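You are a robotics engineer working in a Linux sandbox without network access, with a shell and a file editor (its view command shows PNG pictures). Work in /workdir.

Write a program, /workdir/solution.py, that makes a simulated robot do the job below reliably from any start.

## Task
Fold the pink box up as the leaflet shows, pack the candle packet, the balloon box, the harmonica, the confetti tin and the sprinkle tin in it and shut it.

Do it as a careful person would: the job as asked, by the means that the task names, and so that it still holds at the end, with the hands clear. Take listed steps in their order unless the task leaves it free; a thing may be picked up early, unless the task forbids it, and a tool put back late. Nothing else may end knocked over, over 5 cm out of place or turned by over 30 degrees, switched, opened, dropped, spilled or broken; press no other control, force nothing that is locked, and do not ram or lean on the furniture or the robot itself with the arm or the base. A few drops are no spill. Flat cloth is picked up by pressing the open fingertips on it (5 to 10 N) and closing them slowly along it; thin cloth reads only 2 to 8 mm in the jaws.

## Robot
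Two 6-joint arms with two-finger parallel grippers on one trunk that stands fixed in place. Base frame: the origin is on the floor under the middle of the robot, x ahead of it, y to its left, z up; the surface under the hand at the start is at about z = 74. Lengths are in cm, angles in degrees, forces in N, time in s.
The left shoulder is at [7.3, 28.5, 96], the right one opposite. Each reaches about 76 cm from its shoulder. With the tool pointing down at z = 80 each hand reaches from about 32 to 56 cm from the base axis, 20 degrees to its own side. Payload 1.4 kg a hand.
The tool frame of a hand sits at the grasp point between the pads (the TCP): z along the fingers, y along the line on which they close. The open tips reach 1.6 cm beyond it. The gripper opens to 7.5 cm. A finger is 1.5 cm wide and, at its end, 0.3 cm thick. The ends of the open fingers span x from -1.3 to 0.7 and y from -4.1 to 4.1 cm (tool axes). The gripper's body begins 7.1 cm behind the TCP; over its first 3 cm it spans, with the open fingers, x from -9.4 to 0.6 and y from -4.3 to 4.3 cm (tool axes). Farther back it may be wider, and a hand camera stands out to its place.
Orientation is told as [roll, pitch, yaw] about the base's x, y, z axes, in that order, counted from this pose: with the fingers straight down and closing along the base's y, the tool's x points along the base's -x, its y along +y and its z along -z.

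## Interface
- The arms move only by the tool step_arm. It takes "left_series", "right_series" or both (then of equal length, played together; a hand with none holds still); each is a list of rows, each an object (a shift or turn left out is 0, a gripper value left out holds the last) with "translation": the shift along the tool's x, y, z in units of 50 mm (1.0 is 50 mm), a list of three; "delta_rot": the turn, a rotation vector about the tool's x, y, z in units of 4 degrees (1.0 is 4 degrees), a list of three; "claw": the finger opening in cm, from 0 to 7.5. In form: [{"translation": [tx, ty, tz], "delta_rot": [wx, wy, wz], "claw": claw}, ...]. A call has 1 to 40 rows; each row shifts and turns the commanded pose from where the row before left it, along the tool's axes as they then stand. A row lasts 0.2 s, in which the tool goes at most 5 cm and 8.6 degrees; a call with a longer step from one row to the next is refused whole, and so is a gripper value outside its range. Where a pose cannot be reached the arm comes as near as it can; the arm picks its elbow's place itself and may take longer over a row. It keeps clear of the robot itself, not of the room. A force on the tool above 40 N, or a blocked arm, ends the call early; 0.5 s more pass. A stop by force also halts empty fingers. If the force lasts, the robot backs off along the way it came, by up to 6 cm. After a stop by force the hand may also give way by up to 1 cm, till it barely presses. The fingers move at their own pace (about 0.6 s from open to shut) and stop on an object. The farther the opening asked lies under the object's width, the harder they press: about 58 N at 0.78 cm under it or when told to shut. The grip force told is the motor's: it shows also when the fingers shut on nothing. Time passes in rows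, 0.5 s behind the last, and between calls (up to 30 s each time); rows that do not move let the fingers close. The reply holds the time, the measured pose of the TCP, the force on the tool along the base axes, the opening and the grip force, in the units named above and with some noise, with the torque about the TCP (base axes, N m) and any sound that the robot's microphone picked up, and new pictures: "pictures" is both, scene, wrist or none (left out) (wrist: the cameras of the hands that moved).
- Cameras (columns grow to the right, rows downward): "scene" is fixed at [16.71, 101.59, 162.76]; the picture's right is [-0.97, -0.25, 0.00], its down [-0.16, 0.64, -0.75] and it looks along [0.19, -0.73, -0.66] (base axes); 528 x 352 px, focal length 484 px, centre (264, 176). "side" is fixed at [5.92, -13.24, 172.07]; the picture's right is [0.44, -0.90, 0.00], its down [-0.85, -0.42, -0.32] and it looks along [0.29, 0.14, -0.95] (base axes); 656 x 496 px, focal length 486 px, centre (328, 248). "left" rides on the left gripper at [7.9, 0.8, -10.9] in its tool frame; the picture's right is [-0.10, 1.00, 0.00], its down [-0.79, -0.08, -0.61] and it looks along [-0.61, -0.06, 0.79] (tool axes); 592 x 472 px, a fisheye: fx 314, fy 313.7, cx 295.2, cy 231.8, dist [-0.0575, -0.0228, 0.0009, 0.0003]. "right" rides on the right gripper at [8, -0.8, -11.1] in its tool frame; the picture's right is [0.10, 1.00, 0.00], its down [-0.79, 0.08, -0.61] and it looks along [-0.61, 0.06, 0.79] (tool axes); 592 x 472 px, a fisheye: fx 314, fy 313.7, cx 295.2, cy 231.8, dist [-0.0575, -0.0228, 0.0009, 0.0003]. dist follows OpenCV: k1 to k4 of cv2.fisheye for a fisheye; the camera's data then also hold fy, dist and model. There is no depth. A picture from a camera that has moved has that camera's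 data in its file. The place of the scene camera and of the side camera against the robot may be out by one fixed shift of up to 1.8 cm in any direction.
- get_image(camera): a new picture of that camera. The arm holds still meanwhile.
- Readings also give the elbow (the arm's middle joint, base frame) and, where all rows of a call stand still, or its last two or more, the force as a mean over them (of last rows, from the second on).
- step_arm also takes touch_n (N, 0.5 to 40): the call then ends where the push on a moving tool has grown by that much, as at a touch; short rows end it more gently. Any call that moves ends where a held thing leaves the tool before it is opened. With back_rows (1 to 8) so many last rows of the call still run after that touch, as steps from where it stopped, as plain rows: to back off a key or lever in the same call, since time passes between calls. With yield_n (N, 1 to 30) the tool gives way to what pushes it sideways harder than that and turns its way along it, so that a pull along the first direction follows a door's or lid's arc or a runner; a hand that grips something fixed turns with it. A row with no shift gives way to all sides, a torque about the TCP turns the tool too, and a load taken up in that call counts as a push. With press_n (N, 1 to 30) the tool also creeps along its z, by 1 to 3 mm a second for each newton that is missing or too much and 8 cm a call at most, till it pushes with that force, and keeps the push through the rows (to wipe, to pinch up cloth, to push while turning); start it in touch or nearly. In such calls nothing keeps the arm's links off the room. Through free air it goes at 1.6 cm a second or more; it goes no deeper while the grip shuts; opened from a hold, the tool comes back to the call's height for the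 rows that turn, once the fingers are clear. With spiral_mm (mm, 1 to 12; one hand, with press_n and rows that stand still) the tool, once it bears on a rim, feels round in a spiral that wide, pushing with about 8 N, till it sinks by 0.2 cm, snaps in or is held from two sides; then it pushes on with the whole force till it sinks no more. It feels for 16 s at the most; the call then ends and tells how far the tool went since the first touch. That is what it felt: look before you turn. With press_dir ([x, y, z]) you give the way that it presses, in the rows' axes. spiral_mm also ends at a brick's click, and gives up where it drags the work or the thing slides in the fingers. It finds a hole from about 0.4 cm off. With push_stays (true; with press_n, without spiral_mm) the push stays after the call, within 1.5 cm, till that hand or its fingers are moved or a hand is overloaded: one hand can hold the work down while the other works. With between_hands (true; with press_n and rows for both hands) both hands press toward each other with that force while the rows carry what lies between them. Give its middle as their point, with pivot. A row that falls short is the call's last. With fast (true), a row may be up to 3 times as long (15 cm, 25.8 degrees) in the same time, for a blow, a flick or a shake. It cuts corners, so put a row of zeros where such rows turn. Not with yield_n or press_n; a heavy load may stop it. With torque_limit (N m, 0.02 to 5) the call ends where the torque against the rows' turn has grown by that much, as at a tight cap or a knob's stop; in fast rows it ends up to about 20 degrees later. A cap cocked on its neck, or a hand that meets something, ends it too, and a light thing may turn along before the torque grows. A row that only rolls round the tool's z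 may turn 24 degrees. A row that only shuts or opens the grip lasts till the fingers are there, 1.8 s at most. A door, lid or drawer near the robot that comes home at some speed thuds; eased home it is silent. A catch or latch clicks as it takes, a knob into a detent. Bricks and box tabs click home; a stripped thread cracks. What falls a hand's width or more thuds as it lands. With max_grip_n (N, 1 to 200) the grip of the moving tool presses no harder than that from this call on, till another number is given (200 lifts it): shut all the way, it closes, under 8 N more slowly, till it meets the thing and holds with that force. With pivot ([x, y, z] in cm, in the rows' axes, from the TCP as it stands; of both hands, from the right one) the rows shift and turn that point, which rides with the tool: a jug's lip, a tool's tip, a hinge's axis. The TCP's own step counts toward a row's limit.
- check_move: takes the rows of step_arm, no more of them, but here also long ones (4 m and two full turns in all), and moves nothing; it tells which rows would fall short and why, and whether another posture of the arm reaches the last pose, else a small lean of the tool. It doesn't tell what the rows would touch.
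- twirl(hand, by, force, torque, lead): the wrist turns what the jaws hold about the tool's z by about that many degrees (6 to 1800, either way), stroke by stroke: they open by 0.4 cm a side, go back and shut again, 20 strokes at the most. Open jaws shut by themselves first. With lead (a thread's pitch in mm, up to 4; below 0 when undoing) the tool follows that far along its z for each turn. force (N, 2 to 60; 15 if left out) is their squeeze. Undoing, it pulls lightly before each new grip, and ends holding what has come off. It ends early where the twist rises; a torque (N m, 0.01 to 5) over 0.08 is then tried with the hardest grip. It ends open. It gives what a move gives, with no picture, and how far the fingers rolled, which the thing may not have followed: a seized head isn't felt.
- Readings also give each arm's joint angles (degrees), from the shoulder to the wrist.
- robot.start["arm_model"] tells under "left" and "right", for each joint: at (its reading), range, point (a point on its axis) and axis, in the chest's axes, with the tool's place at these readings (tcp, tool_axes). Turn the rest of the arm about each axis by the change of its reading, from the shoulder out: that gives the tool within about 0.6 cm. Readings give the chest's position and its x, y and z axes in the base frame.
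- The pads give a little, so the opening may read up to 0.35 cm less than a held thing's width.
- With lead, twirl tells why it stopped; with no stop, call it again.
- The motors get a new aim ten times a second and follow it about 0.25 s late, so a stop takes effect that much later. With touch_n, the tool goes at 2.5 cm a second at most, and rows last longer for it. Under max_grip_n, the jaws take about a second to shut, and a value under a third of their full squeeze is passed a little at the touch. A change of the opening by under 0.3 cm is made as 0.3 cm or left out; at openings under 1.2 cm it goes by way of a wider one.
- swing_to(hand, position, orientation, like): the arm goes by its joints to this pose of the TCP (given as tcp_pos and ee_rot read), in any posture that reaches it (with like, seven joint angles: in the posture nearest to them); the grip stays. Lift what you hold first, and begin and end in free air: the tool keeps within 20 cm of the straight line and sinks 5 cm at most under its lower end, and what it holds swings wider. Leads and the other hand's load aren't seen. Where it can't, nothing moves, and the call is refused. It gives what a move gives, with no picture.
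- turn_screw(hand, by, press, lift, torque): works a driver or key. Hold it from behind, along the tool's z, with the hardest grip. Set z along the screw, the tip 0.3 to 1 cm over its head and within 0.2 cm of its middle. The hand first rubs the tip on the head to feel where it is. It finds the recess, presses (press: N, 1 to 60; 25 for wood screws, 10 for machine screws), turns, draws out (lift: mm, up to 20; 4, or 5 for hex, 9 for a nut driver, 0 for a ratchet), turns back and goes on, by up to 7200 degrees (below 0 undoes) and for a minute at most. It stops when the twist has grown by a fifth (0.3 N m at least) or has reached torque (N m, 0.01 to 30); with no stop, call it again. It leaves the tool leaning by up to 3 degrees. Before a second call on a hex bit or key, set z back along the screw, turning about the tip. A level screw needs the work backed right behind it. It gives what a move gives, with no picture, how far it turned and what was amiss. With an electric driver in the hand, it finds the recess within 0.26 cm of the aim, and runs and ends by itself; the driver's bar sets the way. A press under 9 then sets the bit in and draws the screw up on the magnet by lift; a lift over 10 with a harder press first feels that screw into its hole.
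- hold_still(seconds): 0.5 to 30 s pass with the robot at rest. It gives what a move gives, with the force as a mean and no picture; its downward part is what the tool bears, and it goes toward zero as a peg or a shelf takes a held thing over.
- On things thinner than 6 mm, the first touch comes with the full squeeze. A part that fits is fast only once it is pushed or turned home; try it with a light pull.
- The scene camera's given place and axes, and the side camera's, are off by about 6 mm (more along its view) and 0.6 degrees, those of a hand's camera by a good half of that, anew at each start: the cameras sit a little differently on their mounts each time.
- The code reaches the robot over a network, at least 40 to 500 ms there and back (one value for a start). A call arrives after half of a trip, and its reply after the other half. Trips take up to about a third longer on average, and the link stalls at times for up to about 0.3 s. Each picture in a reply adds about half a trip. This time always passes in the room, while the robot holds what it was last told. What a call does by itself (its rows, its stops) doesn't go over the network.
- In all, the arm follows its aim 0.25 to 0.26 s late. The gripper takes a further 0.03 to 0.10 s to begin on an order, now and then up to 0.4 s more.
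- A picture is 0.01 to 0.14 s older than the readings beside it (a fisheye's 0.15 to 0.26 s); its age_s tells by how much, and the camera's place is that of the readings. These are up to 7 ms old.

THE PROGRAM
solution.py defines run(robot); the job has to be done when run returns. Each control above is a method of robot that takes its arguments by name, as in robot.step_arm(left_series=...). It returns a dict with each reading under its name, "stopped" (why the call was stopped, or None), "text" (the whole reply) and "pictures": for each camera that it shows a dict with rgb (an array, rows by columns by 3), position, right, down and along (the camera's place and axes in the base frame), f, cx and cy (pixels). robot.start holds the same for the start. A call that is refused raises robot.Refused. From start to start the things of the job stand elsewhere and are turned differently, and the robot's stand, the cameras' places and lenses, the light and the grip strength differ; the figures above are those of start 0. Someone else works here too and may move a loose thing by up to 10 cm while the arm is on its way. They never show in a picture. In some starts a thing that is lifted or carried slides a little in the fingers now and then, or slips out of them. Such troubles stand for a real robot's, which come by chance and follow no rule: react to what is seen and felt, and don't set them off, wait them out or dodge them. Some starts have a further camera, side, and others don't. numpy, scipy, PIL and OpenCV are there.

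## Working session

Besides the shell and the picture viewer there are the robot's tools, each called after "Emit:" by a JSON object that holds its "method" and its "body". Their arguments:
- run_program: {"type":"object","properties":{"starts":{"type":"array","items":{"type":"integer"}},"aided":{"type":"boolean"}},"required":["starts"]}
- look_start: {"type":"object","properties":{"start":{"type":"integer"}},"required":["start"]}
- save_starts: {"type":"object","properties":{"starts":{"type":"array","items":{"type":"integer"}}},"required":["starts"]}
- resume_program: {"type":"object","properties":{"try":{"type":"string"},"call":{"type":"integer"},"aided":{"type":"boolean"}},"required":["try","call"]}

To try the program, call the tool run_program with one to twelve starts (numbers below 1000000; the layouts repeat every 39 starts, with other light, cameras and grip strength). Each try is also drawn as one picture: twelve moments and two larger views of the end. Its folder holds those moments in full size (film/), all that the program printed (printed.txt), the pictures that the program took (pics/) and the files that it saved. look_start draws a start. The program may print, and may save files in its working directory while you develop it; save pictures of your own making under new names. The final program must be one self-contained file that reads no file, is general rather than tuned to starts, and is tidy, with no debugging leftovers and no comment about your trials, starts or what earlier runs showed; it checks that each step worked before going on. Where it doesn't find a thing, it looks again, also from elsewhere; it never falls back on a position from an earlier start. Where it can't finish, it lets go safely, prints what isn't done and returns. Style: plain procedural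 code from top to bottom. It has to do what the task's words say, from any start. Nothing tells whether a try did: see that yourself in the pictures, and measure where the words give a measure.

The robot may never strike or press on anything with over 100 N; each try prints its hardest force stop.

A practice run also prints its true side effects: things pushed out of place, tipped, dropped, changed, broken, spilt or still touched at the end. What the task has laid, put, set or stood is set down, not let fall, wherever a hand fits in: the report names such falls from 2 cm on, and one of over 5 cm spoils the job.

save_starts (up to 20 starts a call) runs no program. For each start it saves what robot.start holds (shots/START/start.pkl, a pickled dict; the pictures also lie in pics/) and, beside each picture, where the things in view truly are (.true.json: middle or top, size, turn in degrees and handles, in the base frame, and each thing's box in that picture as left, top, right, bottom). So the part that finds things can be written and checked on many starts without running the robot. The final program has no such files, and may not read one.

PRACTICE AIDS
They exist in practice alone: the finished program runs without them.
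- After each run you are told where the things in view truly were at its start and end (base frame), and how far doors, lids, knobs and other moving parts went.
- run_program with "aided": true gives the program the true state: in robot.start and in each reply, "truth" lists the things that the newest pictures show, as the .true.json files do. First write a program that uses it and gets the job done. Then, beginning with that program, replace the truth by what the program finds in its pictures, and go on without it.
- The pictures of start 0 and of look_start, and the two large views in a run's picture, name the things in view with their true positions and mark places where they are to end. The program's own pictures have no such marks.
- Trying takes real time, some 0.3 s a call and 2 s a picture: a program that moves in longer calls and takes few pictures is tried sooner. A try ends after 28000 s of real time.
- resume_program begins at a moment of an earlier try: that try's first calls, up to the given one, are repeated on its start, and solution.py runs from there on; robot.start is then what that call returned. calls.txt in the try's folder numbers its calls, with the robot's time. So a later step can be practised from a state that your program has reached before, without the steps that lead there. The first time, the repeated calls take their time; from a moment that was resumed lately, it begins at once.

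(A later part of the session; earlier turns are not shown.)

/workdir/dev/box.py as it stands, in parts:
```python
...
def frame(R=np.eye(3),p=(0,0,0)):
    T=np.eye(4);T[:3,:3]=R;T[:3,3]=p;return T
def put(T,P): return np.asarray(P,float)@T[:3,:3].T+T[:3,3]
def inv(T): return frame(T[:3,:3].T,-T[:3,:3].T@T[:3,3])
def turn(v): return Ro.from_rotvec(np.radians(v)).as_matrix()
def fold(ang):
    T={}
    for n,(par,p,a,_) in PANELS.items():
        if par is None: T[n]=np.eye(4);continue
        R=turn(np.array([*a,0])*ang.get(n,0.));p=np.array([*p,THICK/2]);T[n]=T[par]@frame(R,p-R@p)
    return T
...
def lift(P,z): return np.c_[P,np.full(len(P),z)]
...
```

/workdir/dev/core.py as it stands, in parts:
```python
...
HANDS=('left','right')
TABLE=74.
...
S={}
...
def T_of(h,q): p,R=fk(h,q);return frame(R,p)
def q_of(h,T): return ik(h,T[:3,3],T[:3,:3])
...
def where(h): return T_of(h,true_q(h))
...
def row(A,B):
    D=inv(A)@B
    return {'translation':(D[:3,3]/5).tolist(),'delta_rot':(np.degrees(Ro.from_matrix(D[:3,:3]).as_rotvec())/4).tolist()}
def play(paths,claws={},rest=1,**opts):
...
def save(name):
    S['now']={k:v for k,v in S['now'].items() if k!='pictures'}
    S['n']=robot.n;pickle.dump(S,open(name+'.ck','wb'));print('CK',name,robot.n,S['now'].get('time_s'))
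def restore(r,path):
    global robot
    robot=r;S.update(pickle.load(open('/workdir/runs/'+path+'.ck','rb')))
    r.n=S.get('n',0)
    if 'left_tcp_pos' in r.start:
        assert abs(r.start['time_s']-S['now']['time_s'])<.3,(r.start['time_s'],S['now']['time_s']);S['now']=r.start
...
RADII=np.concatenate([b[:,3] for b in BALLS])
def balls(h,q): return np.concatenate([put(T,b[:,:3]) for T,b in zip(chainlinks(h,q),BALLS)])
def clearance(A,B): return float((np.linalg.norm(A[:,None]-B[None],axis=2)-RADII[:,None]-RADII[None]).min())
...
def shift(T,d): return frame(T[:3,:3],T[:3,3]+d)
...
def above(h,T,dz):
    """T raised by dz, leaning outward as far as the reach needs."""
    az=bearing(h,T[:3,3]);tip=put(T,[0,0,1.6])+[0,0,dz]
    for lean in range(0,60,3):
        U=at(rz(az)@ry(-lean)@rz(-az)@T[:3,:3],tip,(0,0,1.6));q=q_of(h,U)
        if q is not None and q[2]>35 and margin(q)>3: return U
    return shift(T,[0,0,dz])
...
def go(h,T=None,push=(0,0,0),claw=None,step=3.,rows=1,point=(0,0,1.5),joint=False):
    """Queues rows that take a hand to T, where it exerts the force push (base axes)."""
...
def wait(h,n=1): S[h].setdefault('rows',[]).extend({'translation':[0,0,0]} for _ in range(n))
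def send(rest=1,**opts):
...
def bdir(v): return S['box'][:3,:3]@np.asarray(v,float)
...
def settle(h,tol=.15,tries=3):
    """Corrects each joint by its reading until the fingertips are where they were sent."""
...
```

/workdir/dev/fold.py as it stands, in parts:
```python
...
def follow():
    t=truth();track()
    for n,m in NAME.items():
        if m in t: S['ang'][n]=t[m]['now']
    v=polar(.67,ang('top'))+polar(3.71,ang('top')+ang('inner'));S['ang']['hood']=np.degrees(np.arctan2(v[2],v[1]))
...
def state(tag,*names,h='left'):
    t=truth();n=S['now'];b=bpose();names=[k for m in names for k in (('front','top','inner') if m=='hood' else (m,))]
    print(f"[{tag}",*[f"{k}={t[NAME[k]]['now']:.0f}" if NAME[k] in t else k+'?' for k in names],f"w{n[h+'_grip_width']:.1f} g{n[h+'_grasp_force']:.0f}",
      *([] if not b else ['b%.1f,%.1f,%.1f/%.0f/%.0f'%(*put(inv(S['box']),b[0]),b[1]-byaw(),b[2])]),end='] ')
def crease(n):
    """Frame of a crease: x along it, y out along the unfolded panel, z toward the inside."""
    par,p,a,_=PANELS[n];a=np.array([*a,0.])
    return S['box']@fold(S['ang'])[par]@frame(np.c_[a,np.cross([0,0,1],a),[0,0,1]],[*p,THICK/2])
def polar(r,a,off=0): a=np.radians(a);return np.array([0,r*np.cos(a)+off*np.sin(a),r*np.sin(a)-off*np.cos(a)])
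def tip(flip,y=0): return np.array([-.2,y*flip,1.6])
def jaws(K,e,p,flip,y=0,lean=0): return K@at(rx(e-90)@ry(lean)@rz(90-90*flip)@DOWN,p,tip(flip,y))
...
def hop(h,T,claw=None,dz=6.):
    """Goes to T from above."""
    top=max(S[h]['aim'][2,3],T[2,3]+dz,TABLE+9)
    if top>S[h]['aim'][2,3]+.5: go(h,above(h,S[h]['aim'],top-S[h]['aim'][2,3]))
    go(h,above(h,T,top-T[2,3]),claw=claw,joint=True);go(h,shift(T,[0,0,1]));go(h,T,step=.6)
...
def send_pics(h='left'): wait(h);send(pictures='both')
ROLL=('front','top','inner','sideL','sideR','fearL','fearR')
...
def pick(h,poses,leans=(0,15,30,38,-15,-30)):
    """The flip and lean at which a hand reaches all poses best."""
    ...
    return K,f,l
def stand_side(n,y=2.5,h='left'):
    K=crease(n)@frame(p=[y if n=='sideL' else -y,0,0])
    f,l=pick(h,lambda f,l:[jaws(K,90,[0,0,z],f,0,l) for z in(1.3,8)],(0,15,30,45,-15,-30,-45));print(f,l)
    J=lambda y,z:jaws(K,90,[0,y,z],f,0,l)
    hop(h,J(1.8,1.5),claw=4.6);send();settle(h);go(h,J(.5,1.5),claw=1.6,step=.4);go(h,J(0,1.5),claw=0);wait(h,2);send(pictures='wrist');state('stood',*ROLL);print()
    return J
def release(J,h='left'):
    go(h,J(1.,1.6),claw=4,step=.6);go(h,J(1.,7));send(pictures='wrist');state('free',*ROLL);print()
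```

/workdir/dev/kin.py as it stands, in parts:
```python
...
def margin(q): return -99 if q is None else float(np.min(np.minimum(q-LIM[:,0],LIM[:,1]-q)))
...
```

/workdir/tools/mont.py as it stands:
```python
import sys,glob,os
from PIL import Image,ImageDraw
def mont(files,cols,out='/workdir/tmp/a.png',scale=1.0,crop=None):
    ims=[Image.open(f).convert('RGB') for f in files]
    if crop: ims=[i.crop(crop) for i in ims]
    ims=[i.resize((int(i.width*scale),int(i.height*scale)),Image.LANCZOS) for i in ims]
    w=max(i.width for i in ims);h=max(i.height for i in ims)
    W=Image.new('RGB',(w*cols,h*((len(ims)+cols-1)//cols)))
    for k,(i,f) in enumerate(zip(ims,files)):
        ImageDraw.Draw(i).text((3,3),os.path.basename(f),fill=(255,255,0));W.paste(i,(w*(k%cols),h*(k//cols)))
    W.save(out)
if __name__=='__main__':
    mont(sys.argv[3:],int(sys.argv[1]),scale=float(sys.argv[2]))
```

Emit:
{"method": "resume_program", "body": {"try": "049_start35", "call": 191, "aided": true}}

```text
start 35: the program ran to its end; ended at 627 s after 23 calls; force stops 0; side effects: bd box is still touched; bd box front is still touched; picture: runs/050_start35/film.png
truly, at the start (base frame, cm): pink box middle [40.7, 4.7, 74.1], turned 14.0 degrees; candle packet middle [32.0, -19.2, 74.8], turned -130.0 degrees; pink box inside top [40.6, 4.9, 74.3], turned 14.0 degrees; balloon box middle [42.7, -21.8, 74.9], turned 4.0 degrees; harmonica middle [38.5, -31.6, 74.8], turned -1.0 degrees; confetti tin middle [59.4, -16.5, 74.8], turned 159.0 degrees; sprinkle tin middle [50.8, -19.1, 74.9], turned -72.0 degrees; pink box left side middle [29.4, 1.9, 74.1], turned to 0.0 degrees (shut 90.0, open 0.0); pink box left back ear middle [27.4, 10.2, 74.1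], turned to 0.0 degrees (shut 90.0, open 0.0); pink box left front ear middle [31.6, -6.6, 74.1], turned to 0.0 degrees (shut 90.0, open 0.0); pink box back wall middle [38.6, 13.1, 74.1], turned to -0.0 degrees (shut 90.0, open 0.0); pink box front wall middle [42.8, -3.7, 74.1], turned to -0.0 degrees (shut 90.0, open 0.0); pink box left lid wing middle [26.2, 18.6, 74.1], turned to 0.0 degrees (shut 90.0, open 0.0); pink box wall top middle [43.3, -5.9, 74.1], turned to -0.0 degrees (shut 90.0, open 0.0); pink box inner wall middle [43.9, -8.1, 74.1], turned to 0.0 degrees (shut 90.0, open 0.0); pink box lid middle [36.6, 20.9, 74.1], turned to -0.0 degrees (shut 90.0, open 0.0)
truly, at the end (base frame, cm): pink box middle [41.0, 15.8, 74.1], turned 2.0 degrees; candle packet middle [32.0, -19.2, 74.8], turned -130.0 degrees; pink box inside top [41.0, 16.0, 74.3], turned 2.0 degrees; balloon box middle [42.7, -21.8, 74.9], turned 4.0 degrees; harmonica middle [38.5, -31.6, 74.8], turned -1.0 degrees; confetti tin middle [59.4, -16.5, 74.8], turned 159.0 degrees; sprinkle tin middle [50.8, -19.1, 74.9], turned -72.0 degrees; pink box front wall middle [41.2, 8.9, 76.1], turned to 83.6 degrees (shut 90.0, open 0.0); pink box wall top middle [41.2, 8.8, 78.4], turned to 16.8 degrees (shut 90.0, open 0.0); pink box inner wall middle [41.2, 10.4, 79.9], turned to 42.0 degrees (shut 90.0, open 0.0); pink box right side middle [51.4, 16.2, 75.9], turned to 65.8 degrees (shut 90.0, open 0.0); pink box left front ear middle [33.0, 9.1, 76.9], turned to 87.1 degrees (shut 90.0, open 0.0); pink box right back ear middle [50.2, 24.5, 76.3], turned to 26.0 degrees (shut 90.0, open 0.0); pink box right front ear middle [49.5, 9.6, 76.9], turned to 86.7 degrees (shut 90.0,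 open 0.0); pink box left side middle [30.5, 15.4, 75.9], turned to 65.3 degrees (shut 90.0, open 0.0); pink box back wall middle [40.7, 24.4, 74.2], turned to 0.0 degrees (shut 90.0, open 0.0)
truly, parts that move: pink box left side turns from 90 (shut) to 0 (open) degrees: 0 at the start, 0 to 92.4 on the way, 65.3 at the end; pink box left back ear turns from 90 (shut) to 0 (open) degrees: 0 at the start, 0 to 67.2 on the way, 63.9 at the end; pink box left front ear turns from 90 (shut) to 0 (open) degrees: 0 at the start, 0 to 104.2 on the way, 87.1 at the end; pink box back wall turns from 90 (shut) to 0 (open) degrees: -0 at the start, -0 to -0 on the way, 0 at the end; pink box front wall turns from 90 (shut) to 0 (open) degrees: -0 at the start, -0.1 to 91.5 on the way, 83.6 at the end; pink box left lid wing turns from 90 (shut) to 0 (open) degrees: 0 at the start, 0 to 0 on the way, 0 at the end; pink box wall top turns from 90 (shut) to 0 (open) degrees: -0 at the start, -0 to 46.9 on the way, 16.8 at the end; pink box inner wall turns from 90 (shut) to 0 (open) degrees: 0 at the start, 0 to 106.2 on the way, 42 at the end
-1 30
[push front=7 top=22 inner=54 sideL? sideR=54 fearL=60 fearR=51 w7.5 g0 b0.4,0.4,0.1/1/0] [0.39 3.94 0.47] [ 1.56  6.26 -0.2 ]
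[a front=15 top=23 inner=54 sideL? sideR=54 fearL=60 fearR=51 w7.5 g0 b0.4,0.4,0.2/1/0] [0.28 3.78 1.18] [ 0.41  4.29 -5.1 ]
[b front=30 top=24 inner=54 sideL? sideR=54 fearL=60 fearR=51 w7.5 g0 b0.4,0.5,0.1/1/0] [0.31 3.3  2.28] [ 0.93  5.38 -2.8 ]
[c front=54 top=24 inner=48 sideL? sideR=54 fearL=70 fearR=71 w7.5 g1 b0.5,0.5,0.1/1/0] [0.32 2.03 3.62] [1.57 6.66 0.5 ]
[d front=90 top=17 inner=42 sideL=55 sideR? fearL=103 fearR=104 w5.5 g2 b0.5,0.5,0.1/1/0] [-0.06 -0.42  3.42] [1.28 7.37 2.3 ]
[e front=92 top=17 inner=42 sideL=55 sideR? fearL=104 fearR=105 w5.5 g3 b0.5,0.5,0.1/1/0] [-0.38 -0.51  2.51] [3.1  8.03 4.9 ]
[hold front=84 top=17 inner=42 sideL=56 sideR? fearL=95 fearR=96 w5.5 g2 b0.5,0.5,0.1/1/0] [ 0.79  0.6  -0.  ] [ 1.51  0.56 22.5 ]
[alone front=84 top=17 inner=42 sideL=56 sideR? fearL=95 fearR=96 w0.0 g41 b0.5,0.5,0.1/1/0] CK held 202 602.5
1 45
[stood front=84 top=17 inner=42 sideL=92 sideR=54 fearL=89 fearR=96 w2.8 g50 b0.5,0.5,0.1/1/0] 
[free front=84 top=17 inner=42 sideL=66 sideR=54 fearL=87 fearR=96 w4.0 g0 b0.5,0.5,0.1/1/0] 
-1 -30
[stood front=84 top=17 inner=42 sideL=65 sideR=90 fearL=87 fearR=89 w0.2 g53 b0.5,0.5,0.1/1/0] 
CK stood 213 624.8
[free front=84 top=17 inner=42 sideL=65 sideR=66 fearL=87 fearR=87 w4.0 g0 b0.5,0.5,0.1/1/0]
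```

```bash
cd /workdir && ls runs/050_start35/pics runs/050_start35/film && python tools/mont.py 3 0.8 $(ls runs/050_start35/pics/*.png | tail -n 9)
```

```text
runs/050_start35/film:
00_550s.png
01_550s.png
02_581s.png
03_581s.png
04_581s.png
05_581s.png
06_602s.png
07_602s.png
08_602s.png
09_602s.png
10_627s.png
11_627s.png

runs/050_start35/pics:
248_left.json
248_left.png
252_right.json
252_right.png
260_left.json
260_left.png
260_scene.json
260_scene.png
265_left.json
265_left.png
266_left.json
266_left.png
271_left.json
271_left.png
272_left.json
272_left.png
```

View /workdir/tmp/a.png

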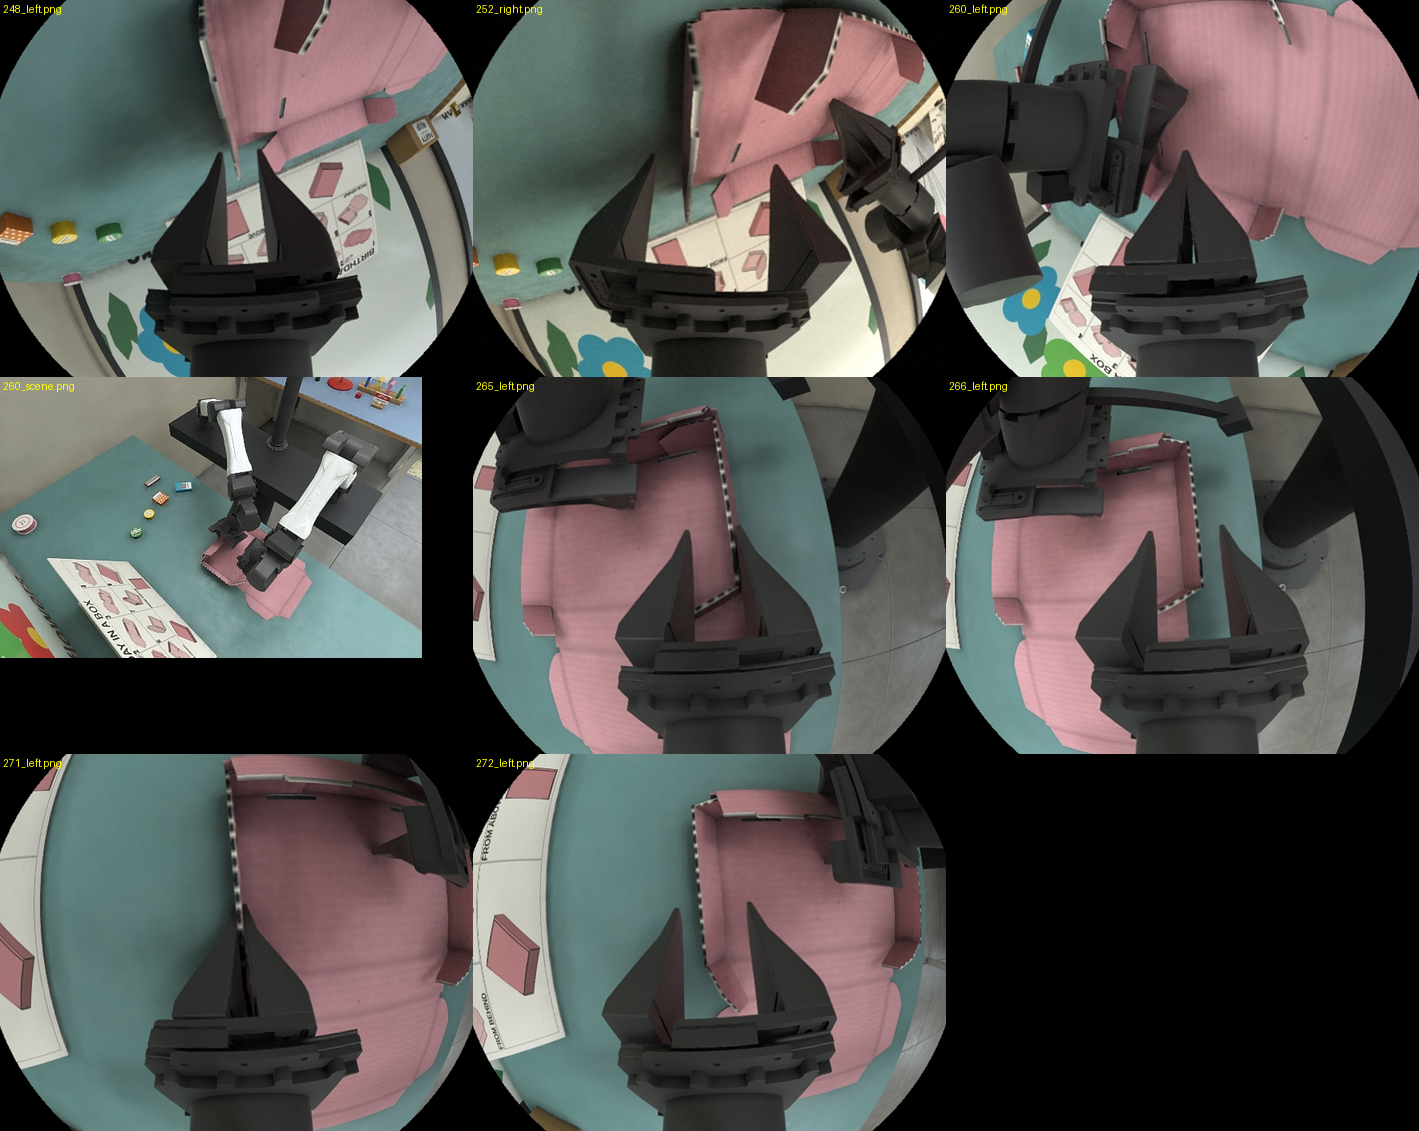

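```bash
cd /workdir
cat >> dev/fold.py <<'E'


def span(K,I,O,f,l,dz=0):
    """Jaw pose and opening that put the inner and outer fingertip at two points of a crease's cross-section."""
    v=np.subtract(O,I);w=np.hypot(*v);e=90+np.degrees(np.arctan2(v[1],v[0]));c=np.add(I,O)/2
    return jaws(K,e,np.r_[0,c]+polar(dz,e),f,0,l),w
def sound(): return [v for k,v in S['now'].items() if 'sound' in k or 'hear' in k or 'click' in str(v) and k!='text']
def close_hood(h='right',x=0,f=-1,l=30):
    K=crease('front')@frame(p=[-x,0,0]);dz=.85*np.sin(np.radians(abs(l)))
    def P(tag,I,O,F=(0,0),side=-1,claw=None,**k):
        T,w=span(K,I,O,f,l,dz);go(h,T,push=K[:3,:3]@[0,-F[0],F[1]],point=tip(f,side*w/2),claw=w if claw is None else claw,step=.7 if claw is None else 2,**k)
        if tag: send();state(tag,*ROLL,h=h);print(put(inv(K)@where(h),tip(f,-w/2)),K[:3,:3].T@S['now'][h+'_contact_force'],sound())
    P('',(-5.3,.6),(.13,.6),(5,0),1,rows=3)
    P('up',(-5.2,4),(.13,3.),(5,1),1)
    P('over',(-4.4,7.2),(.13,3.3),(5,0),1)
    P('',(-2.5,7.),(.13,3.3),(5,0),1)
    P('touch',(-2.4,5.7),(.3,3.3),(2,-6))
    P('flat',(-2.8,4.5),(.4,3.2),(0,-7))
    P('45',(-2.3,2.8),(.4,2.6),(0,-5))
    P('70',(-1.4,1.7),(.2,1.7),(0,-2))
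    P('90',(-.8,1.2),(.13,1.2),(0,0))
    send_pics(h);save('rolled')
    P('',(-.8,1.2),(.13,1.2),(0,0),claw=.5);wait(h,2);send();state('sq',*ROLL,h=h);print(sound())
E
cat > solution.py <<'E'
import sys; sys.path.insert(0,'/workdir/dev')
from fold import *; from rec import Rec
import core
np.set_printoptions(precision=2,suppress=True,linewidth=160,legacy='1.25')
def run(robot):
    robot=Rec(robot);restore(robot,'050_start35/stood')
    close_hood();print(S['now']['text'][:1500])
E
python tools/dry.py 2>&1| grep -E '!!|Error|line' | cut -c1-200; echo done
```

```text
done
```

Emit:
{"method": "resume_program", "body": {"try": "050_start35", "call": 213, "aided": true}}

```text
start 35: the program ran to its end; ended at 641 s after 9 calls; force stops 0; side effects: bd box front is still touched; bd box roll is still touched; bd box inner is still touched; bd box right side is still touched; bd box right back ear is still touched; picture: runs/051_start35/film.png
truly, at the start (base frame, cm): pink box middle [40.7, 4.7, 74.1], turned 14.0 degrees; candle packet middle [32.0, -19.2, 74.8], turned -130.0 degrees; pink box inside top [40.6, 4.9, 74.3], turned 14.0 degrees; balloon box middle [42.7, -21.8, 74.9], turned 4.0 degrees; harmonica middle [38.5, -31.6, 74.8], turned -1.0 degrees; confetti tin middle [59.4, -16.5, 74.8], turned 159.0 degrees; sprinkle tin middle [50.8, -19.1, 74.9], turned -72.0 degrees; pink box left side middle [29.4, 1.9, 74.1], turned to 0.0 degrees (shut 90.0, open 0.0); pink box left back ear middle [27.4, 10.2, 74.1], turned to 0.0 degrees (shut 90.0, open 0.0); pink box left front ear middle [31.6, -6.6, 74.1], turned to 0.0 degrees (shut 90.0, open 0.0); pink box back wall middle [38.6, 13.1, 74.1], turned to -0.0 degrees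 (shut 90.0, open 0.0); pink box front wall middle [42.8, -3.7, 74.1], turned to -0.0 degrees (shut 90.0, open 0.0); pink box left lid wing middle [26.2, 18.6, 74.1], turned to 0.0 degrees (shut 90.0, open 0.0); pink box wall top middle [43.3, -5.9, 74.1], turned to -0.0 degrees (shut 90.0, open 0.0); pink box inner wall middle [43.9, -8.1, 74.1], turned to 0.0 degrees (shut 90.0, open 0.0); pink box lid middle [36.6, 20.9, 74.1], turned to -0.0 degrees (shut 90.0, open 0.0)
truly, at the end (base frame, cm): pink box middle [40.2, 15.7, 74.2], turned 2.0 degrees; candle packet middle [32.0, -19.2, 74.8], turned -130.0 degrees; pink box inside top [40.2, 15.9, 74.3], turned 2.0 degrees; balloon box middle [42.7, -21.8, 74.9], turned 4.0 degrees; harmonica middle [38.5, -31.6, 74.8], turned -1.0 degrees; confetti tin middle [59.4, -16.5, 74.8], turned 159.0 degrees; sprinkle tin middle [50.8, -19.1, 74.9], turned -72.0 degrees; pink box front wall middle [40.4, 8.1, 75.9], turned to 61.7 degrees (shut 90.0, open 0.0); pink box inner wall middle [40.4, 9.0, 78.7], turned to 83.3 degrees (shut 90.0, open 0.0); pink box wall top middle [40.5, 7.2, 78.0], turned to 22.9 degrees (shut 90.0, open 0.0); pink box right side middle [49.9, 16.1, 76.2], turned to 88.3 degrees (shut 90.0, open 0.0); pink box right back ear middle [49.4, 24.6, 76.1], turned to 4.1 degrees (shut 90.0, open 0.0); pink box left front ear middle [31.8, 9.9, 76.9], turned to 109.7 degrees (shut 90.0, open 0.0); pink box right front ear middle [47.7, 9.5, 76.2], turned to 86.7 degrees (shut 90.0, open 0.0); pink box left side middle [29.6, 15.3, 75.9], turned to 61.9 degrees (shut 90.0, open 0.0); pink box back wall middle [39.9, 24.4, 74.2], turned to -0.0 degrees (shut 90.0, open 0.0)
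truly, parts that move: pink box left side turns from 90 (shut) to 0 (open) degrees: 0 at the start, 0 to 92.4 on the way, 61.9 at the end; pink box left back ear turns from 90 (shut) to 0 (open) degrees: 0 at the start, 0 to 67.2 on the way, 63.9 at the end; pink box left front ear turns from 90 (shut) to 0 (open) degrees: 0 at the start, 0 to 110.1 on the way, 109.7 at the end; pink box back wall turns from 90 (shut) to 0 (open) degrees: -0 at the start, -0.1 to 0.6 on the way, -0 at the end; pink box front wall turns from 90 (shut) to 0 (open) degrees: -0 at the start, -0.1 to 91.5 on the way, 61.7 at the end; pink box left lid wing turns from 90 (shut) to 0 (open) degrees: 0 at the start, 0 to 0 on the way, 0 at the end; pink box wall top turns from 90 (shut) to 0 (open) degrees: -0 at the start, -0 to 23.5 on the way, 22.9 at the end; pink box inner wall turns from 90 (shut) to 0 (open) degrees: 0 at the start, 0 to 83.4 on the way, 83.3 at the end
[up front=79 top=17 inner=42 sideL=64 sideR=92 fearL=84 fearR=89 w5.5 g2 b0.3,0.8,0.8/1/3] [ 0.5  -5.83  3.48] [-1.87  1.15 -3.3 ] []
[over front=65 top=17 inner=42 sideL=58 sideR=92 fearL=74 fearR=89 w5.9 g2 b0.0,0.7,1.1/1/4] [ 0.73 -4.36  6.59] [-1.57  1.04 -3.2 ] []
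STOP stopped in row 8 (right hand): the held thing left the tool; the commanded  []
[touch front=33 top=17 inner=82 sideL=57 sideR=89 fearL=69 fearR=83 w3.6 g49 b-0.4,0.4,0.2/-0/0] [ 1.53 -0.94  2.66] [-1.61 -0.56 -0.5 ] []
[flat front=46 top=23 inner=80 sideL=57 sideR=88 fearL=87 fearR=84 w3.6 g15 b-0.5,0.3,0.2/-0/0] [ 1.77 -1.16  2.1 ] [ 0.39 -0.31  1.6 ] []
[45 front=59 top=23 inner=83 sideL=61 sideR=88 fearL=105 fearR=86 w3.6 g53 b-0.5,0.3,0.2/-0/0] [ 1.71 -1.15  1.58] [1.78 3.36 2.1 ] []
[70 front=62 top=23 inner=83 sideL=62 sideR=88 fearL=110 fearR=87 w3.6 g52 b-0.5,0.3,0.2/1/0] [ 1.56 -0.68  1.55] [1.96 2.45 1.8 ] []
[90 front=62 top=23 inner=83 sideL=62 sideR=88 fearL=110 fearR=87 w3.6 g52 b-0.4,0.4,0.2/1/0] [ 1.37 -0.39  1.56] [ 0.1 -0.   1.7] []
CK rolled 221 639.6
[sq front=62 top=23 inner=83 sideL=62 sideR=88 fearL=110 fearR=87 w3.6 g52 b-0.3,0.4,0.2/1/0] []
time_s: 641.2
left_tcp_pos: [50.12, 19.18, 77.14]
left_ee_rot: [3.6, 29.6, 97.1]
left_contact_force: [0.2, 0.6, 0.7]
left_mean force: [0.73, 0.75, 0.8]
left_moment: [0.0, 0.08, 0.07]
left_grip_width: 0.22
left_grasp_force: 52.9
left_joint angles: [-1.6, 54.0, 0.0, 85.5, 41.6, 60.2, 94.2]
left_elbow: [29.3, 30.68, 111.48]
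right_tcp_pos: [38.54, 9.48, 77.64]
right_ee_rot: [1.4, -27.6, 3.4]
right_contact_force: [-0.8, 0.5, 0.9]
right_mean force: [-0.88, 0.23, 0.7]
right_moment: [0.06, 0.24, -0.1]
right_grip_width: 3.58
right_grasp_force: 52.4
right_joint angles: [53.4, 52.7, 0.0, 76.0, 31.7, 109.8, 46.2]
right_elbow: [19.7, -11.5, 111.99]
right joints allow a turn about the tool's z of: [70.0, -170.0]
chest position: [-0.01, 0.0, 95.99]
chest axes: [[1.0, 0.0, 0.0], [0.0, 1.0, 0.0], [0.0, 0.0, 1.0]]
stops so far: 3, the hardest at 40 N
```

```bash
cd /workdir
python - <<'E'
s=open('dev/fold.py').read()
s=s[:s.index("def close_hood")]+'''
def hold_wall(n,y=0.,h='left',d=4.2,N=22,fl=None):
    K=crease(n)@frame(p=[y if n=='sideL' else -y,0,0])
    f,l=fl or pick(h,lambda f,l:[jaws(K,92,[0,-d,z],f,-3.5,l) for z in(.5,8)],(0,15,30,-15,-30));print(f,l);dz=.85*np.sin(np.radians(abs(l)))
    def P(w,z=.13,N=N,lat=0,**k): go(h,jaws(K,92,[0,-d,z+dz],f,-w/2,l),push=K[:3,:3]@[0,-lat,-N],point=tip(f,-w/2),claw=w,**k)
    hop(h,jaws(K,92,[0,-d,1+dz],f,-3.75,l),claw=7.5);send();settle(h);P(7.5,N=0,step=.5);P(7.5,step=.5,rows=4);P(d+.1,lat=3,step=.4);send(pictures='wrist');state('stood',*ROLL,'bearR');print()
    return K,f,l
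def poke_side(n,y=3.,h='left'):
    sx=-1 if n=='sideL' else 1;K=lambda x,z:S['box']@frame(rz(180),[sx*x,y,z])
    J=lambda x,z,f,l:jaws(K(x,z),112,[0,0,0],f,0,l);f,l=pick(h,lambda f,l:[J(x,2.6,f,l) for x in(13.5,10)],(30,));print(f,l)
    hop(h,J(14.3,2.3,f,l),claw=0);go(h,J(12.3,2.3,f,l),step=1);go(h,J(10.4,2.8,f,l),push=bdir([-sx*4,0,0]),step=.6);send(pictures='wrist');state('poke',*ROLL)
    go(h,J(13.5,2.8,f,l),step=1);go(h,above(h,S[h]['aim'],6));send();state('free',*ROLL);print()
def close_hood(h='right',x=0,f=-1,l=30):
    K=crease('front')@frame(p=[-x,0,0]);dz=.85*np.sin(np.radians(abs(l)))
    def P(tag,I,O,F=(0,0),side=-1,claw=None,**k):
        T,w=span(K,I,O,f,l,dz);go(h,T,push=K[:3,:3]@[0,-F[0],F[1]],point=tip(f,side*w/2),claw=w if claw is None else claw,step=.7 if claw is None else 2,**k)
        if tag: send();state(tag,*ROLL,h=h);print(put(inv(K)@where(h),tip(f,-w/2)),put(inv(K)@where(h),tip(f,w/2)),K[:3,:3].T@S['now'][h+'_contact_force'],sound())
    P('',(-5.3,.6),(.13,.6),(5,0),1,rows=3)
    P('up',(-5.2,4),(.13,3.6),(5,2),1)
    P('over',(-4.6,7.4),(.13,3.7),(5,2),1)
    P('on',(-3,7.3),(.13,3.7),(5,1),1)
    P('touch',(-2.9,5.8),(.4,3.5),(2,-5))
    P('flat',(-2.8,4.5),(.5,3.2),(0,-7))
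    P('45',(-2.3,2.8),(.4,2.6),(0,-5))
    P('70',(-1.4,1.7),(.2,1.7),(0,-2))
    P('90',(-.8,1.2),(.13,1.2),(0,0))
    send_pics(h);save('rolled')
    P('',(-.8,1.2),(.13,1.2),(0,0),claw=.5);wait(h,2);send();state('sq',*ROLL,h=h);print(sound())
'''
open('dev/fold.py','w').write(s)
E
cat > solution.py <<'E'
import sys; sys.path.insert(0,'/workdir/dev')
from fold import *; from rec import Rec
import core
np.set_printoptions(precision=2,suppress=True,linewidth=160,legacy='1.25')
def run(robot):
    robot=Rec(robot);restore(robot,'050_start35/held');follow()
    poke_side('sideL');hold_wall('sideR',2.,fl=(1,30));save('stood')
    close_hood()
E
python tools/dry.py 2>&1| grep -E '!!|Error|line' | cut -c1-200; cat > tmp/t.py <<'E'
import sys;sys.path.insert(0,'/workdir/dev')
from fold import *
class R: start={}
restore(R(),'050_start35/held')
O=balls('right',q_of('right',S['right']['aim']))
for y in (2,0,-1):
 K=crease('sideR')@frame(p=[-y,0,0])
 for f in (1,-1):
  for l in (-30,-15,0,15,30):
    T=jaws(K,92,[0,-4.2,.5],f,-2.2,l);q=q_of('left',T);R=S['box'][:3,:3].T@T[:3,:3]
    if q is not None: print(y,f,l,int(margin(q)),round(clearance(balls('left',q),O),1),'cam',R[:,0].round(1),'z',R[:,2].round(1))
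E
python tmp/t.py
```

```text
!! room left (-40.03855065617883, -1, 30)
  !! body left
[poke front=84 top=17 inner=42 sideL=56 sideR? fearL=95 fearR=96 w0.0 g41 b0.4,0.4,0.1/1/0]   !! body left
  !! arms -2.0
  !! arms -2.0
  !! arms -2.0
  !! arms -2.0
  !! arms -1.9
  !! arms -4.3
  !! arms -0.0
  !! arms -2.9
  !! arms -3.4
  !! arms -2.7
  !! arms -2.3
  !! arms -2.3
  !! arms -2.3
2 1 -30 40 -1.1 cam [ 0.   0.9 -0.5] z [ 0.  -0.5 -0.9]
2 1 -15 45 -0.9 cam [ 0.   1.  -0.3] z [ 0.  -0.3 -1. ]
2 1 0 42 -0.3 cam [-0.  1.  0.] z [ 0. -0. -1.]
2 1 15 31 -0.0 cam [-0.   1.   0.3] z [ 0.   0.3 -1. ]
2 1 30 15 -2.0 cam [-0.   0.9  0.5] z [ 0.   0.5 -0.9]
2 -1 -30 26 2.3 cam [-0.  -0.9  0.5] z [ 0.  -0.5 -0.9]
2 -1 -15 21 1.8 cam [-0.  -1.   0.3] z [ 0.  -0.3 -1. ]
2 -1 0 15 1.1 cam [-0. -1. -0.] z [ 0. -0. -1.]
2 -1 15 8 -0.3 cam [ 0.  -1.  -0.3] z [ 0.   0.3 -1. ]
2 -1 30 0 -0.7 cam [ 0.  -0.9 -0.5] z [ 0.   0.5 -0.9]
0 1 -30 43 -1.4 cam [ 0.   0.9 -0.5] z [ 0.  -0.5 -0.9]
0 1 -15 48 -0.9 cam [ 0.   1.  -0.3] z [ 0.  -0.3 -1. ]
0 1 0 41 -0.5 cam [-0.  1.  0.] z [ 0. -0. -1.]
0 1 15 28 0.3 cam [-0.   1.   0.3] z [ 0.   0.3 -1. ]
0 1 30 9 -3.4 cam [-0.   0.9  0.5] z [ 0.   0.5 -0.9]
0 -1 -30 23 1.9 cam [-0.  -0.9  0.5] z [ 0.  -0.5 -0.9]
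0 -1 -15 18 1.8 cam [-0.  -1.   0.3] z [ 0.  -0.3 -1. ]
0 -1 0 12 -0.1 cam [-0. -1. -0.] z [ 0. -0. -1.]
0 -1 15 5 -0.5 cam [ 0.  -1.  -0.3] z [ 0.   0.3 -1. ]
0 -1 30 -2 -0.9 cam [ 0.  -0.9 -0.5] z [ 0.   0.5 -0.9]
-1 1 -30 45 -1.1 cam [ 0.   0.9 -0.5] z [ 0.  -0.5 -0.9]
-1 1 -15 49 -1.0 cam [ 0.   1.  -0.3] z [ 0.  -0.3 -1. ]
-1 1 0 40 -0.4 cam [-0.  1.  0.] z [ 0. -0. -1.]
-1 1 15 26 0.2 cam [-0.   1.   0.3] z [ 0.   0.3 -1. ]
-1 1 30 5 -4.6 cam [-0.   0.9  0.5] z [ 0.   0.5 -0.9]
-1 -1 -30 21 1.9 cam [-0.  -0.9  0.5] z [ 0.  -0.5 -0.9]
-1 -1 -15 16 1.2 cam [-0.  -1.   0.3] z [ 0.  -0.3 -1. ]
-1 -1 0 11 -0.4 cam [-0. -1. -0.] z [ 0. -0. -1.]
-1 -1 15 4 -0.7 cam [ 0.  -1.  -0.3] z [ 0.   0.3 -1. ]
-1 -1 30 -4 -1.2 cam [ 0.  -0.9 -0.5] z [ 0.   0.5 -0.9]
```

```bash
cd /workdir && cat > tmp/t.py <<'E'
import sys;sys.path.insert(0,'/workdir/dev')
from fold import *
class R: start={}
restore(R(),'050_start35/held')
def ear_clear(T,w,sx):
    F=fold({'sideL':75,'sideR':75,'bearL':60,'bearR':60});n='bearL' if sx<0 else 'bearR'
    P=put(inv(T)@S['box']@F[n],lift(RIM[n][0],.13));d=1.6-P[:,2]
    xl=-1-.35*d-.45*np.maximum(d-3,0)
    return np.max([xl-P[:,0],P[:,0]-.65,-d,np.abs(P[:,1])-w/2-.35-.42*d],0).min()
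for pose_ in ((40,16,0),(40,13,0),(40,13,-20),(40,13,20),(40,10,-10),(37,12,0)):
  S['box']=frame(rz(pose_[2]),[*pose_[:2],74]);out=[]
  for xr in (-2,0,2,4):
   for lr in (15,30,38):
    K=crease('front')@frame(p=[-xr,0,0]);Q=[q_of('right',jaws(K,e,[0,y,z],-1,2.6,lr)) for e,y,z in((91,.13,.6),(90,.13,4),(62,6,.5),(45,.13,4))]
    if min(margin(q) for q in Q)<5 or min(q[2] for q in Q)<30: continue
    Os=[balls('right',q) for q in Q[:2]];best=[]
    for n,sx in(('sideL',-1),('sideR',1)):
      c=[]
      for y in (-2,-1,0,1,2,3):
       K=crease(n)@frame(p=[-sx*y,0,0])
       for f in (1,-1):
        for l in (-45,-30,-15,0,15,30,45):
          T=jaws(K,92,[0,-4.2,.5],f,-2.2,l);q=q_of('left',T)
          if margin(q)<8: continue
          b=balls('left',q)
          if (b[7:,0]-RADII[7:]).min()<17.5: continue
          c.append((round(min(min(clearance(b,O) for O in Os),3*ear_clear(T,5,sx)),1),y,f,l))
      best.append(max(c) if c else (-9,))
    out.append((min(best[0][0],best[1][0]),xr,lr,best))
  print(pose_,*sorted(out,reverse=True)[:2],sep='\n   ')
E
python tmp/t.py | sed 's/np.float64//g'
```

```text
(40, 16, 0)
   (0.6, 4, 38, [(0.7, 1, -1, 45), (0.6, 2, 1, -45)])
   ((0.6), 4, 30, [(1.5, 1, -1, 45), ((0.6), 2, 1, -45)])
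(40, 13, 0)
   (0.6, 4, 38, [(0.7, 1, -1, 45), (0.6, 2, 1, -45)])
   ((0.6), 4, 30, [(1.5, 1, -1, 45), ((0.6), 2, 1, -45)])
(40, 13, -20)
   ((0.6), 4, 30, [(1.5, 1, -1, 45), ((0.6), 2, 1, -45)])
   ((0.6), 4, 15, [((2.7), 1, -1, 45), ((0.6), 2, 1, -45)])
(40, 13, 20)
   (0.6, 4, 38, [(0.7, 1, -1, 45), (0.6, 2, 1, -45)])
   ((0.6), 4, 30, [(1.5, 1, -1, 45), ((0.6), 2, 1, -45)])
(40, 10, -10)
   (0.6, 4, 38, [(0.7, 1, -1, 45), (0.6, 2, 1, -45)])
   ((0.6), 4, 30, [(1.5, 1, -1, 45), ((0.6), 2, 1, -45)])
(37, 12, 0)
   (0.6, 4, 38, [(0.7, 1, -1, 45), (0.6, 2, 1, -45)])
   ((0.6), 4, 30, [(1.5, 1, -1, 45), ((0.6), 2, 1, -45)])
```

```bash
cd /workdir && python - <<'E'
s=open('tmp/t.py').read()
s=s.replace("T=jaws(K,92,[0,-4.2,.5],f,-2.2,l);","T=jaws(K,92,[0,-4.2,.5],f,-2.2,l) if sx>0 else jaws(K,90,[0,0,2.3],f,0,l);")
s=s.replace("(-45,-30,-15,0,15,30,45)","(-38,-30,-20,-10,0,15,30,38)").replace("for xr in (-2,0,2,4)","for xr in (-2,-1,0,1,2,4)").replace("for O in Os),","for O in Os[:1+(sx>0)]),")
s=s.replace("((40,16,0),(40,13,0),(40,13,-20),(40,13,20),(40,10,-10),(37,12,0))","((41,16,1),(40,12,0),(40,12,-20),(40,12,20),(40,8,-10))")
open('tmp/t.py','w').write(s)
E
python tmp/t.py | sed 's/np.float64//g'
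```

```text
(41, 16, 1)
   (1.0, 1, 30, [(1.6, 3, -1, 38), (1.0, 2, -1, -10)])
   (0.9, 0, 30, [(0.9, 3, 1, 30), (1.9, 2, -1, -10)])
(40, 12, 0)
   (1.0, 1, 30, [(1.7, 3, -1, 38), (1.0, 2, -1, -10)])
   (1.0, 0, 30, [(1.0, 3, -1, 38), (1.9, 2, -1, -10)])
(40, 12, -20)
   (0.8, -2, 15, [(1.9, 2, 1, 30), (0.8, -1, -1, -20)])
   (0.2, 2, 30, [(1.1, 3, 1, 30), (0.2, 2, -1, -10)])
(40, 12, 20)
   (1.2, 0, 38, [(1.2, 3, -1, 38), (1.4, 2, 1, -38)])
   (1.2, -2, 30, [(1.2, 3, -1, 38), (1.6, 2, 1, -38)])
(40, 8, -10)
   (1.0, 1, 30, [(1.3, 3, 1, 30), (1.0, 2, -1, -10)])
   (0.8, -2, 15, [(2.2, 3, -1, 38), (0.8, -1, -1, -20)])
```

```bash
cd /workdir && python - <<'E'
s=open('dev/fold.py').read()
s=s.replace("def stand_side(n,y=2.5,h='left'):","def stand_side(n,y=2.5,h='left',fl=None,z=1.5):")
s=s.replace("f,l=pick(h,lambda f,l:[jaws(K,90,[0,0,z],f,0,l) for z in(1.3,8)]","f,l=fl or pick(h,lambda f,l:[jaws(K,90,[0,0,z],f,0,l) for z in(1.3,8)]")
s=s.replace("hop(h,J(1.8,1.5),claw=4.6);send();settle(h);go(h,J(.5,1.5),claw=1.6,step=.4);go(h,J(0,1.5),claw=0);wait(h,2)","hop(h,J(1.8,z),claw=4.6);send();settle(h);go(h,J(.5,z),claw=1.6,step=.4);go(h,J(0,z),claw=.6);wait(h,2)")
s=s.replace("go(h,J(1.,1.6),claw=4,step=.6);go(h,J(1.,7))","go(h,J(1.,2.5),claw=4,step=.6);go(h,J(1.,7))")
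open('dev/fold.py','w').write(s)
E
cat > solution.py <<'E'
import sys; sys.path.insert(0,'/workdir/dev')
from fold import *; from rec import Rec
import core
np.set_printoptions(precision=2,suppress=True,linewidth=160,legacy='1.25')
def run(robot):
    robot=Rec(robot);restore(robot,'050_start35/held');follow()
    go('left',above('left',shift(S['left']['aim'],[0,5,0]),3))
    release(stand_side('sideL',3,fl=(-1,38),z=2.3))
    go('left',shift(S['left']['aim'],[5,6,3]));send()
    hold_wall('sideR',1.5,fl=(-1,-10));save('stood')
    close_hood()
E
python tools/dry.py 2>&1| grep -E '!!|Error|line' | cut -c1-200
```

```text
  !! arms -0.4
```

```bash
cd /workdir && cat > tools/dry.py <<'E'
"""Kinematics-only dry run of solution.py from a checkpoint."""
import sys,os,runpy;sys.path.insert(0,'/workdir/dev')
os.chdir('/workdir/tmp')
import core,numpy as np
from core import *
class Fake:
    Refused=RuntimeError
    start={};n=0
    def reply(s):
        r=dict(S['now']);r['stopped']=None
        for h in HANDS:
            T=T_of(h,q_of(h,S[h]['aim'])-S[h]['off']);r[h+'_tcp_pos']=T[:3,3];r[h+'_ee_rot']=eul(T[:3,:3]);r[h+'_joint angles']=np.insert(q_of(h,T),2,0);r[h+'_grip_width']=S[h]['claw']
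        return r
    def step_arm(s,**k):
        s.n+=1;Q={}
        for h in HANDS:
            rows=k.get(h+'_series',[]);T=S[h]['cmd'];Q[h]=[]
            for r in rows[::-1]:
                assert np.linalg.norm(r['translation'])<1 and np.linalg.norm(r.get('delta_rot',0))<2.14,r
                q=q_of(h,T);Q[h].insert(0,q+S[h]['off']-S[h].get('sag',0))
                T=T@inv(frame(turn(4*np.array(r.get('delta_rot',[0,0,0.]))),5*np.array(r['translation'])))
        n=max(map(len,Q.values()));worst={}
        if n<40:
          for i in range(n):
            B=[balls(h,Q[h][i] if Q[h] else q_of(h,S[h]['aim'])) for h in HANDS];v={'arms':clearance(*B)}
            for h,b in zip(HANDS,B):
                if Q[h]: v['table '+h]=(b[:-2,2]-RADII[:-2]).min()-TABLE+.5;v['body '+h]=(b[7:,0]-RADII[7:]).min()-17
            for a,x in v.items():
                if x<worst.get(a,(0,))[0]: worst[a]=(round(float(x),1),i,n)
        if worst: print('\n  !! call',s.n,worst)
        return s.reply()
    def hold_still(s,**k): return s.reply()
    def swing_to(s,**k): return s.reply()
    def get_image(s,camera): return {'pictures':{camera:None}}
core.DRY=True
runpy.run_path('/workdir/solution.py')['run'](Fake())
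E
python tools/dry.py 2>&1| grep -E '!!|Error|line' | cut -c1-200
```

```text
  !! call 1 {'arms': (-0.1, 15, 29)}
  !! call 3 {'arms': (-0.7, 3, 5)}
  !! call 4 {'arms': (-0.1, 0, 6)}
  !! call 8 {'table right': (-1.7, 0, 14)}
```

Emit:
{"method": "resume_program", "body": {"try": "050_start35", "call": 202, "aided": true}}

```text
start 35: the program ran to its end; ended at 658 s after 21 calls; force stops 3, the hardest at 51 N; side effects: bd box is still touched; picture: runs/052_start35/film.png
truly, at the start (base frame, cm): pink box middle [40.7, 4.7, 74.1], turned 14.0 degrees; candle packet middle [32.0, -19.2, 74.8], turned -130.0 degrees; pink box inside top [40.6, 4.9, 74.3], turned 14.0 degrees; balloon box middle [42.7, -21.8, 74.9], turned 4.0 degrees; harmonica middle [38.5, -31.6, 74.8], turned -1.0 degrees; confetti tin middle [59.4, -16.5, 74.8], turned 159.0 degrees; sprinkle tin middle [50.8, -19.1, 74.9], turned -72.0 degrees; pink box left side middle [29.4, 1.9, 74.1], turned to 0.0 degrees (shut 90.0, open 0.0); pink box left back ear middle [27.4, 10.2, 74.1], turned to 0.0 degrees (shut 90.0, open 0.0); pink box left front ear middle [31.6, -6.6, 74.1], turned to 0.0 degrees (shut 90.0, open 0.0); pink box back wall middle [38.6, 13.1, 74.1], turned to -0.0 degrees (shut 90.0, open 0.0); pink box front wall middle [42.8, -3.7, 74.1], turned to -0.0 degrees (shut 90.0, open 0.0); pink box left lid wing middle [26.2, 18.6, 74.1], turned to 0.0 degrees (shut 90.0, open 0.0); pink box wall top middle [43.3, -5.9, 74.1], turned to -0.0 degrees (shut 90.0, open 0.0); pink box inner wall middle [43.9, -8.1, 74.1], turned to 0.0 degrees (shut 90.0, open 0.0); pink box lid middle [36.6, 20.9, 74.1], turned to -0.0 degrees (shut 90.0, open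 0.0)
truly, at the end (base frame, cm): pink box middle [41.0, 17.8, 74.1], turned 1.0 degrees; candle packet middle [32.0, -19.2, 74.8], turned -130.0 degrees; pink box inside top [41.0, 18.0, 74.3], turned 1.0 degrees; balloon box middle [42.7, -21.8, 74.9], turned 4.0 degrees; harmonica middle [38.5, -31.6, 74.8], turned -1.0 degrees; confetti tin middle [59.4, -16.5, 74.8], turned 159.0 degrees; sprinkle tin middle [50.8, -19.1, 74.9], turned -72.0 degrees; pink box front wall middle [41.2, 9.3, 74.8], turned to 19.2 degrees (shut 90.0, open 0.0); pink box inner wall middle [41.3, 6.9, 77.8], turned to 48.7 degrees (shut 90.0, open 0.0); pink box right side middle [52.5, 18.0, 74.9], turned to 21.7 degrees (shut 90.0, open 0.0); pink box wall top middle [41.2, 7.2, 75.7], turned to 20.1 degrees (shut 90.0, open 0.0); pink box left front ear middle [32.2, 10.1, 76.9], turned to 60.3 degrees (shut 90.0, open 0.0); pink box right front ear middle [52.0, 9.9, 76.4], turned to 43.9 degrees (shut 90.0, open 0.0); pink box right back ear middle [51.7, 25.7, 76.5], turned to 52.1 degrees (shut 90.0, open 0.0); pink box back wall middle [40.9, 26.4, 74.2], turned to 0.0 degrees (shut 90.0, open 0.0); pink box left side middle [30.3, 17.6, 75.8], turned to 56.4 degrees (shut 90.0, open 0.0)
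truly, parts that move: pink box left side turns from 90 (shut) to 0 (open) degrees: 0 at the start, 0 to 58 on the way, 56.4 at the end; pink box left back ear turns from 90 (shut) to 0 (open) degrees: 0 at the start, 0 to 66 on the way, 66 at the end; pink box left front ear turns from 90 (shut) to 0 (open) degrees: 0 at the start, 0 to 104.2 on the way, 60.3 at the end; pink box back wall turns from 90 (shut) to 0 (open) degrees: -0 at the start, -0 to -0 on the way, 0 at the end; pink box front wall turns from 90 (shut) to 0 (open) degrees: -0 at the start, -0.1 to 91.5 on the way, 19.2 at the end; pink box left lid wing turns from 90 (shut) to 0 (open) degrees: 0 at the start, 0 to 0 on the way, 0 at the end; pink box wall top turns from 90 (shut) to 0 (open) degrees: -0 at the start, -0 to 25.9 on the way, 20.1 at the end; pink box inner wall turns from 90 (shut) to 0 (open) degrees: 0 at the start, 0 to 72.1 on the way, 48.7 at the end
-1 38
STOP stopped in row 24 (right hand): the force on the tool passed its limit at 5 []
STOP stopped in row 5 (left hand): the force on the tool passed its limit at 43  []
[stood front=63 top=22 inner=54 sideL=58 sideR=57 fearL=80 fearR=81 w2.3 g0 b0.3,1.7,0.1/1/0] 
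STOP stopped in row 28 (left hand): the force on the tool passed its limit at 44 []
[free front=64 top=23 inner=54 sideL=58 sideR=57 fearL=81 fearR=81 w3.3 g0 b0.3,1.7,0.1/1/0] 
-1 -10
[stood front=53 top=23 inner=55 sideL=58 sideR=9 fearL=71 fearR=57 bearR=52 w4.2 g0 b0.5,2.4,0.1/-0/0] 
CK stood 213 643.3
STOP None ['row 5 (row 5: the arm would meet the other arm; short by 2.6 cm and 5.0 degrees)']
[up front=75 top=22 inner=50 sideL=57 sideR=8 fearL=90 fearR=74 w5.4 g0 b0.5,2.4,0.1/-0/0] [-1.39 -8.39  7.3 ] [-1.11 -3.11  6.57] [-1.89  0.45 -0.2 ] []
[over front=47 top=23 inner=53 sideL=57 sideR=10 fearL=65 fearR=48 w6.0 g0 b0.5,2.4,0.1/-0/0] [ 0.23 -9.   14.05] [-0.49 -5.18  9.47] [-0.79  0.42 -0.3 ] []
[on front=47 top=23 inner=53 sideL=57 sideR=10 fearL=65 fearR=48 w4.8 g0 b0.5,2.4,0.1/-0/0] [ 0.49 -6.76 13.15] [-0.06 -4.32  9.09] [ 0.1 -0.   1.1] []
[touch front=22 top=26 inner=72 sideL=56 sideR=16 fearL=60 fearR=28 w4.2 g0 b0.5,2.4,0.1/-0/0] [ 0.82 -4.46  7.12] [ 0.67 -1.3   4.64] [-0.07  1.4   3.7 ] []
[flat front=2 top=20 inner=51 sideL=56 sideR=22 fearL=60 fearR=44 w3.6 g0 b0.5,2.4,0.1/-0/0] [ 1.26 -1.93  3.17] [1.25 1.42 2.  ] [0.13 1.2  1.1 ] []
[45 front=19 top=20 inner=49 sideL=56 sideR=22 fearL=60 fearR=44 w2.7 g0 b0.5,2.4,0.1/-0/0] [ 1.29 -2.8   2.41] [ 1.23 -0.1   2.19] [0.64 1.58 0.3 ] []
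[70 front=19 top=20 inner=49 sideL=56 sideR=22 fearL=60 fearR=44 w1.6 g0 b0.5,2.4,0.1/-0/0] [ 0.34 -3.09  2.97] [ 0.31 -1.49  2.88] [1.26 2.57 0.3 ] []
[90 front=19 top=20 inner=49 sideL=56 sideR=22 fearL=60 fearR=44 w1.0 g0 b0.5,2.4,0.1/-0/0] [-0.24 -2.98  3.17] [-0.26 -2.05  3.1 ] [-0.43 -1.09 -0.2 ] []
CK rolled 222 656.4
[sq front=19 top=20 inner=49 sideL=56 sideR=22 fearL=60 fearR=44 w0.6 g0 b0.4,2.4,0.1/-0/0] []
```

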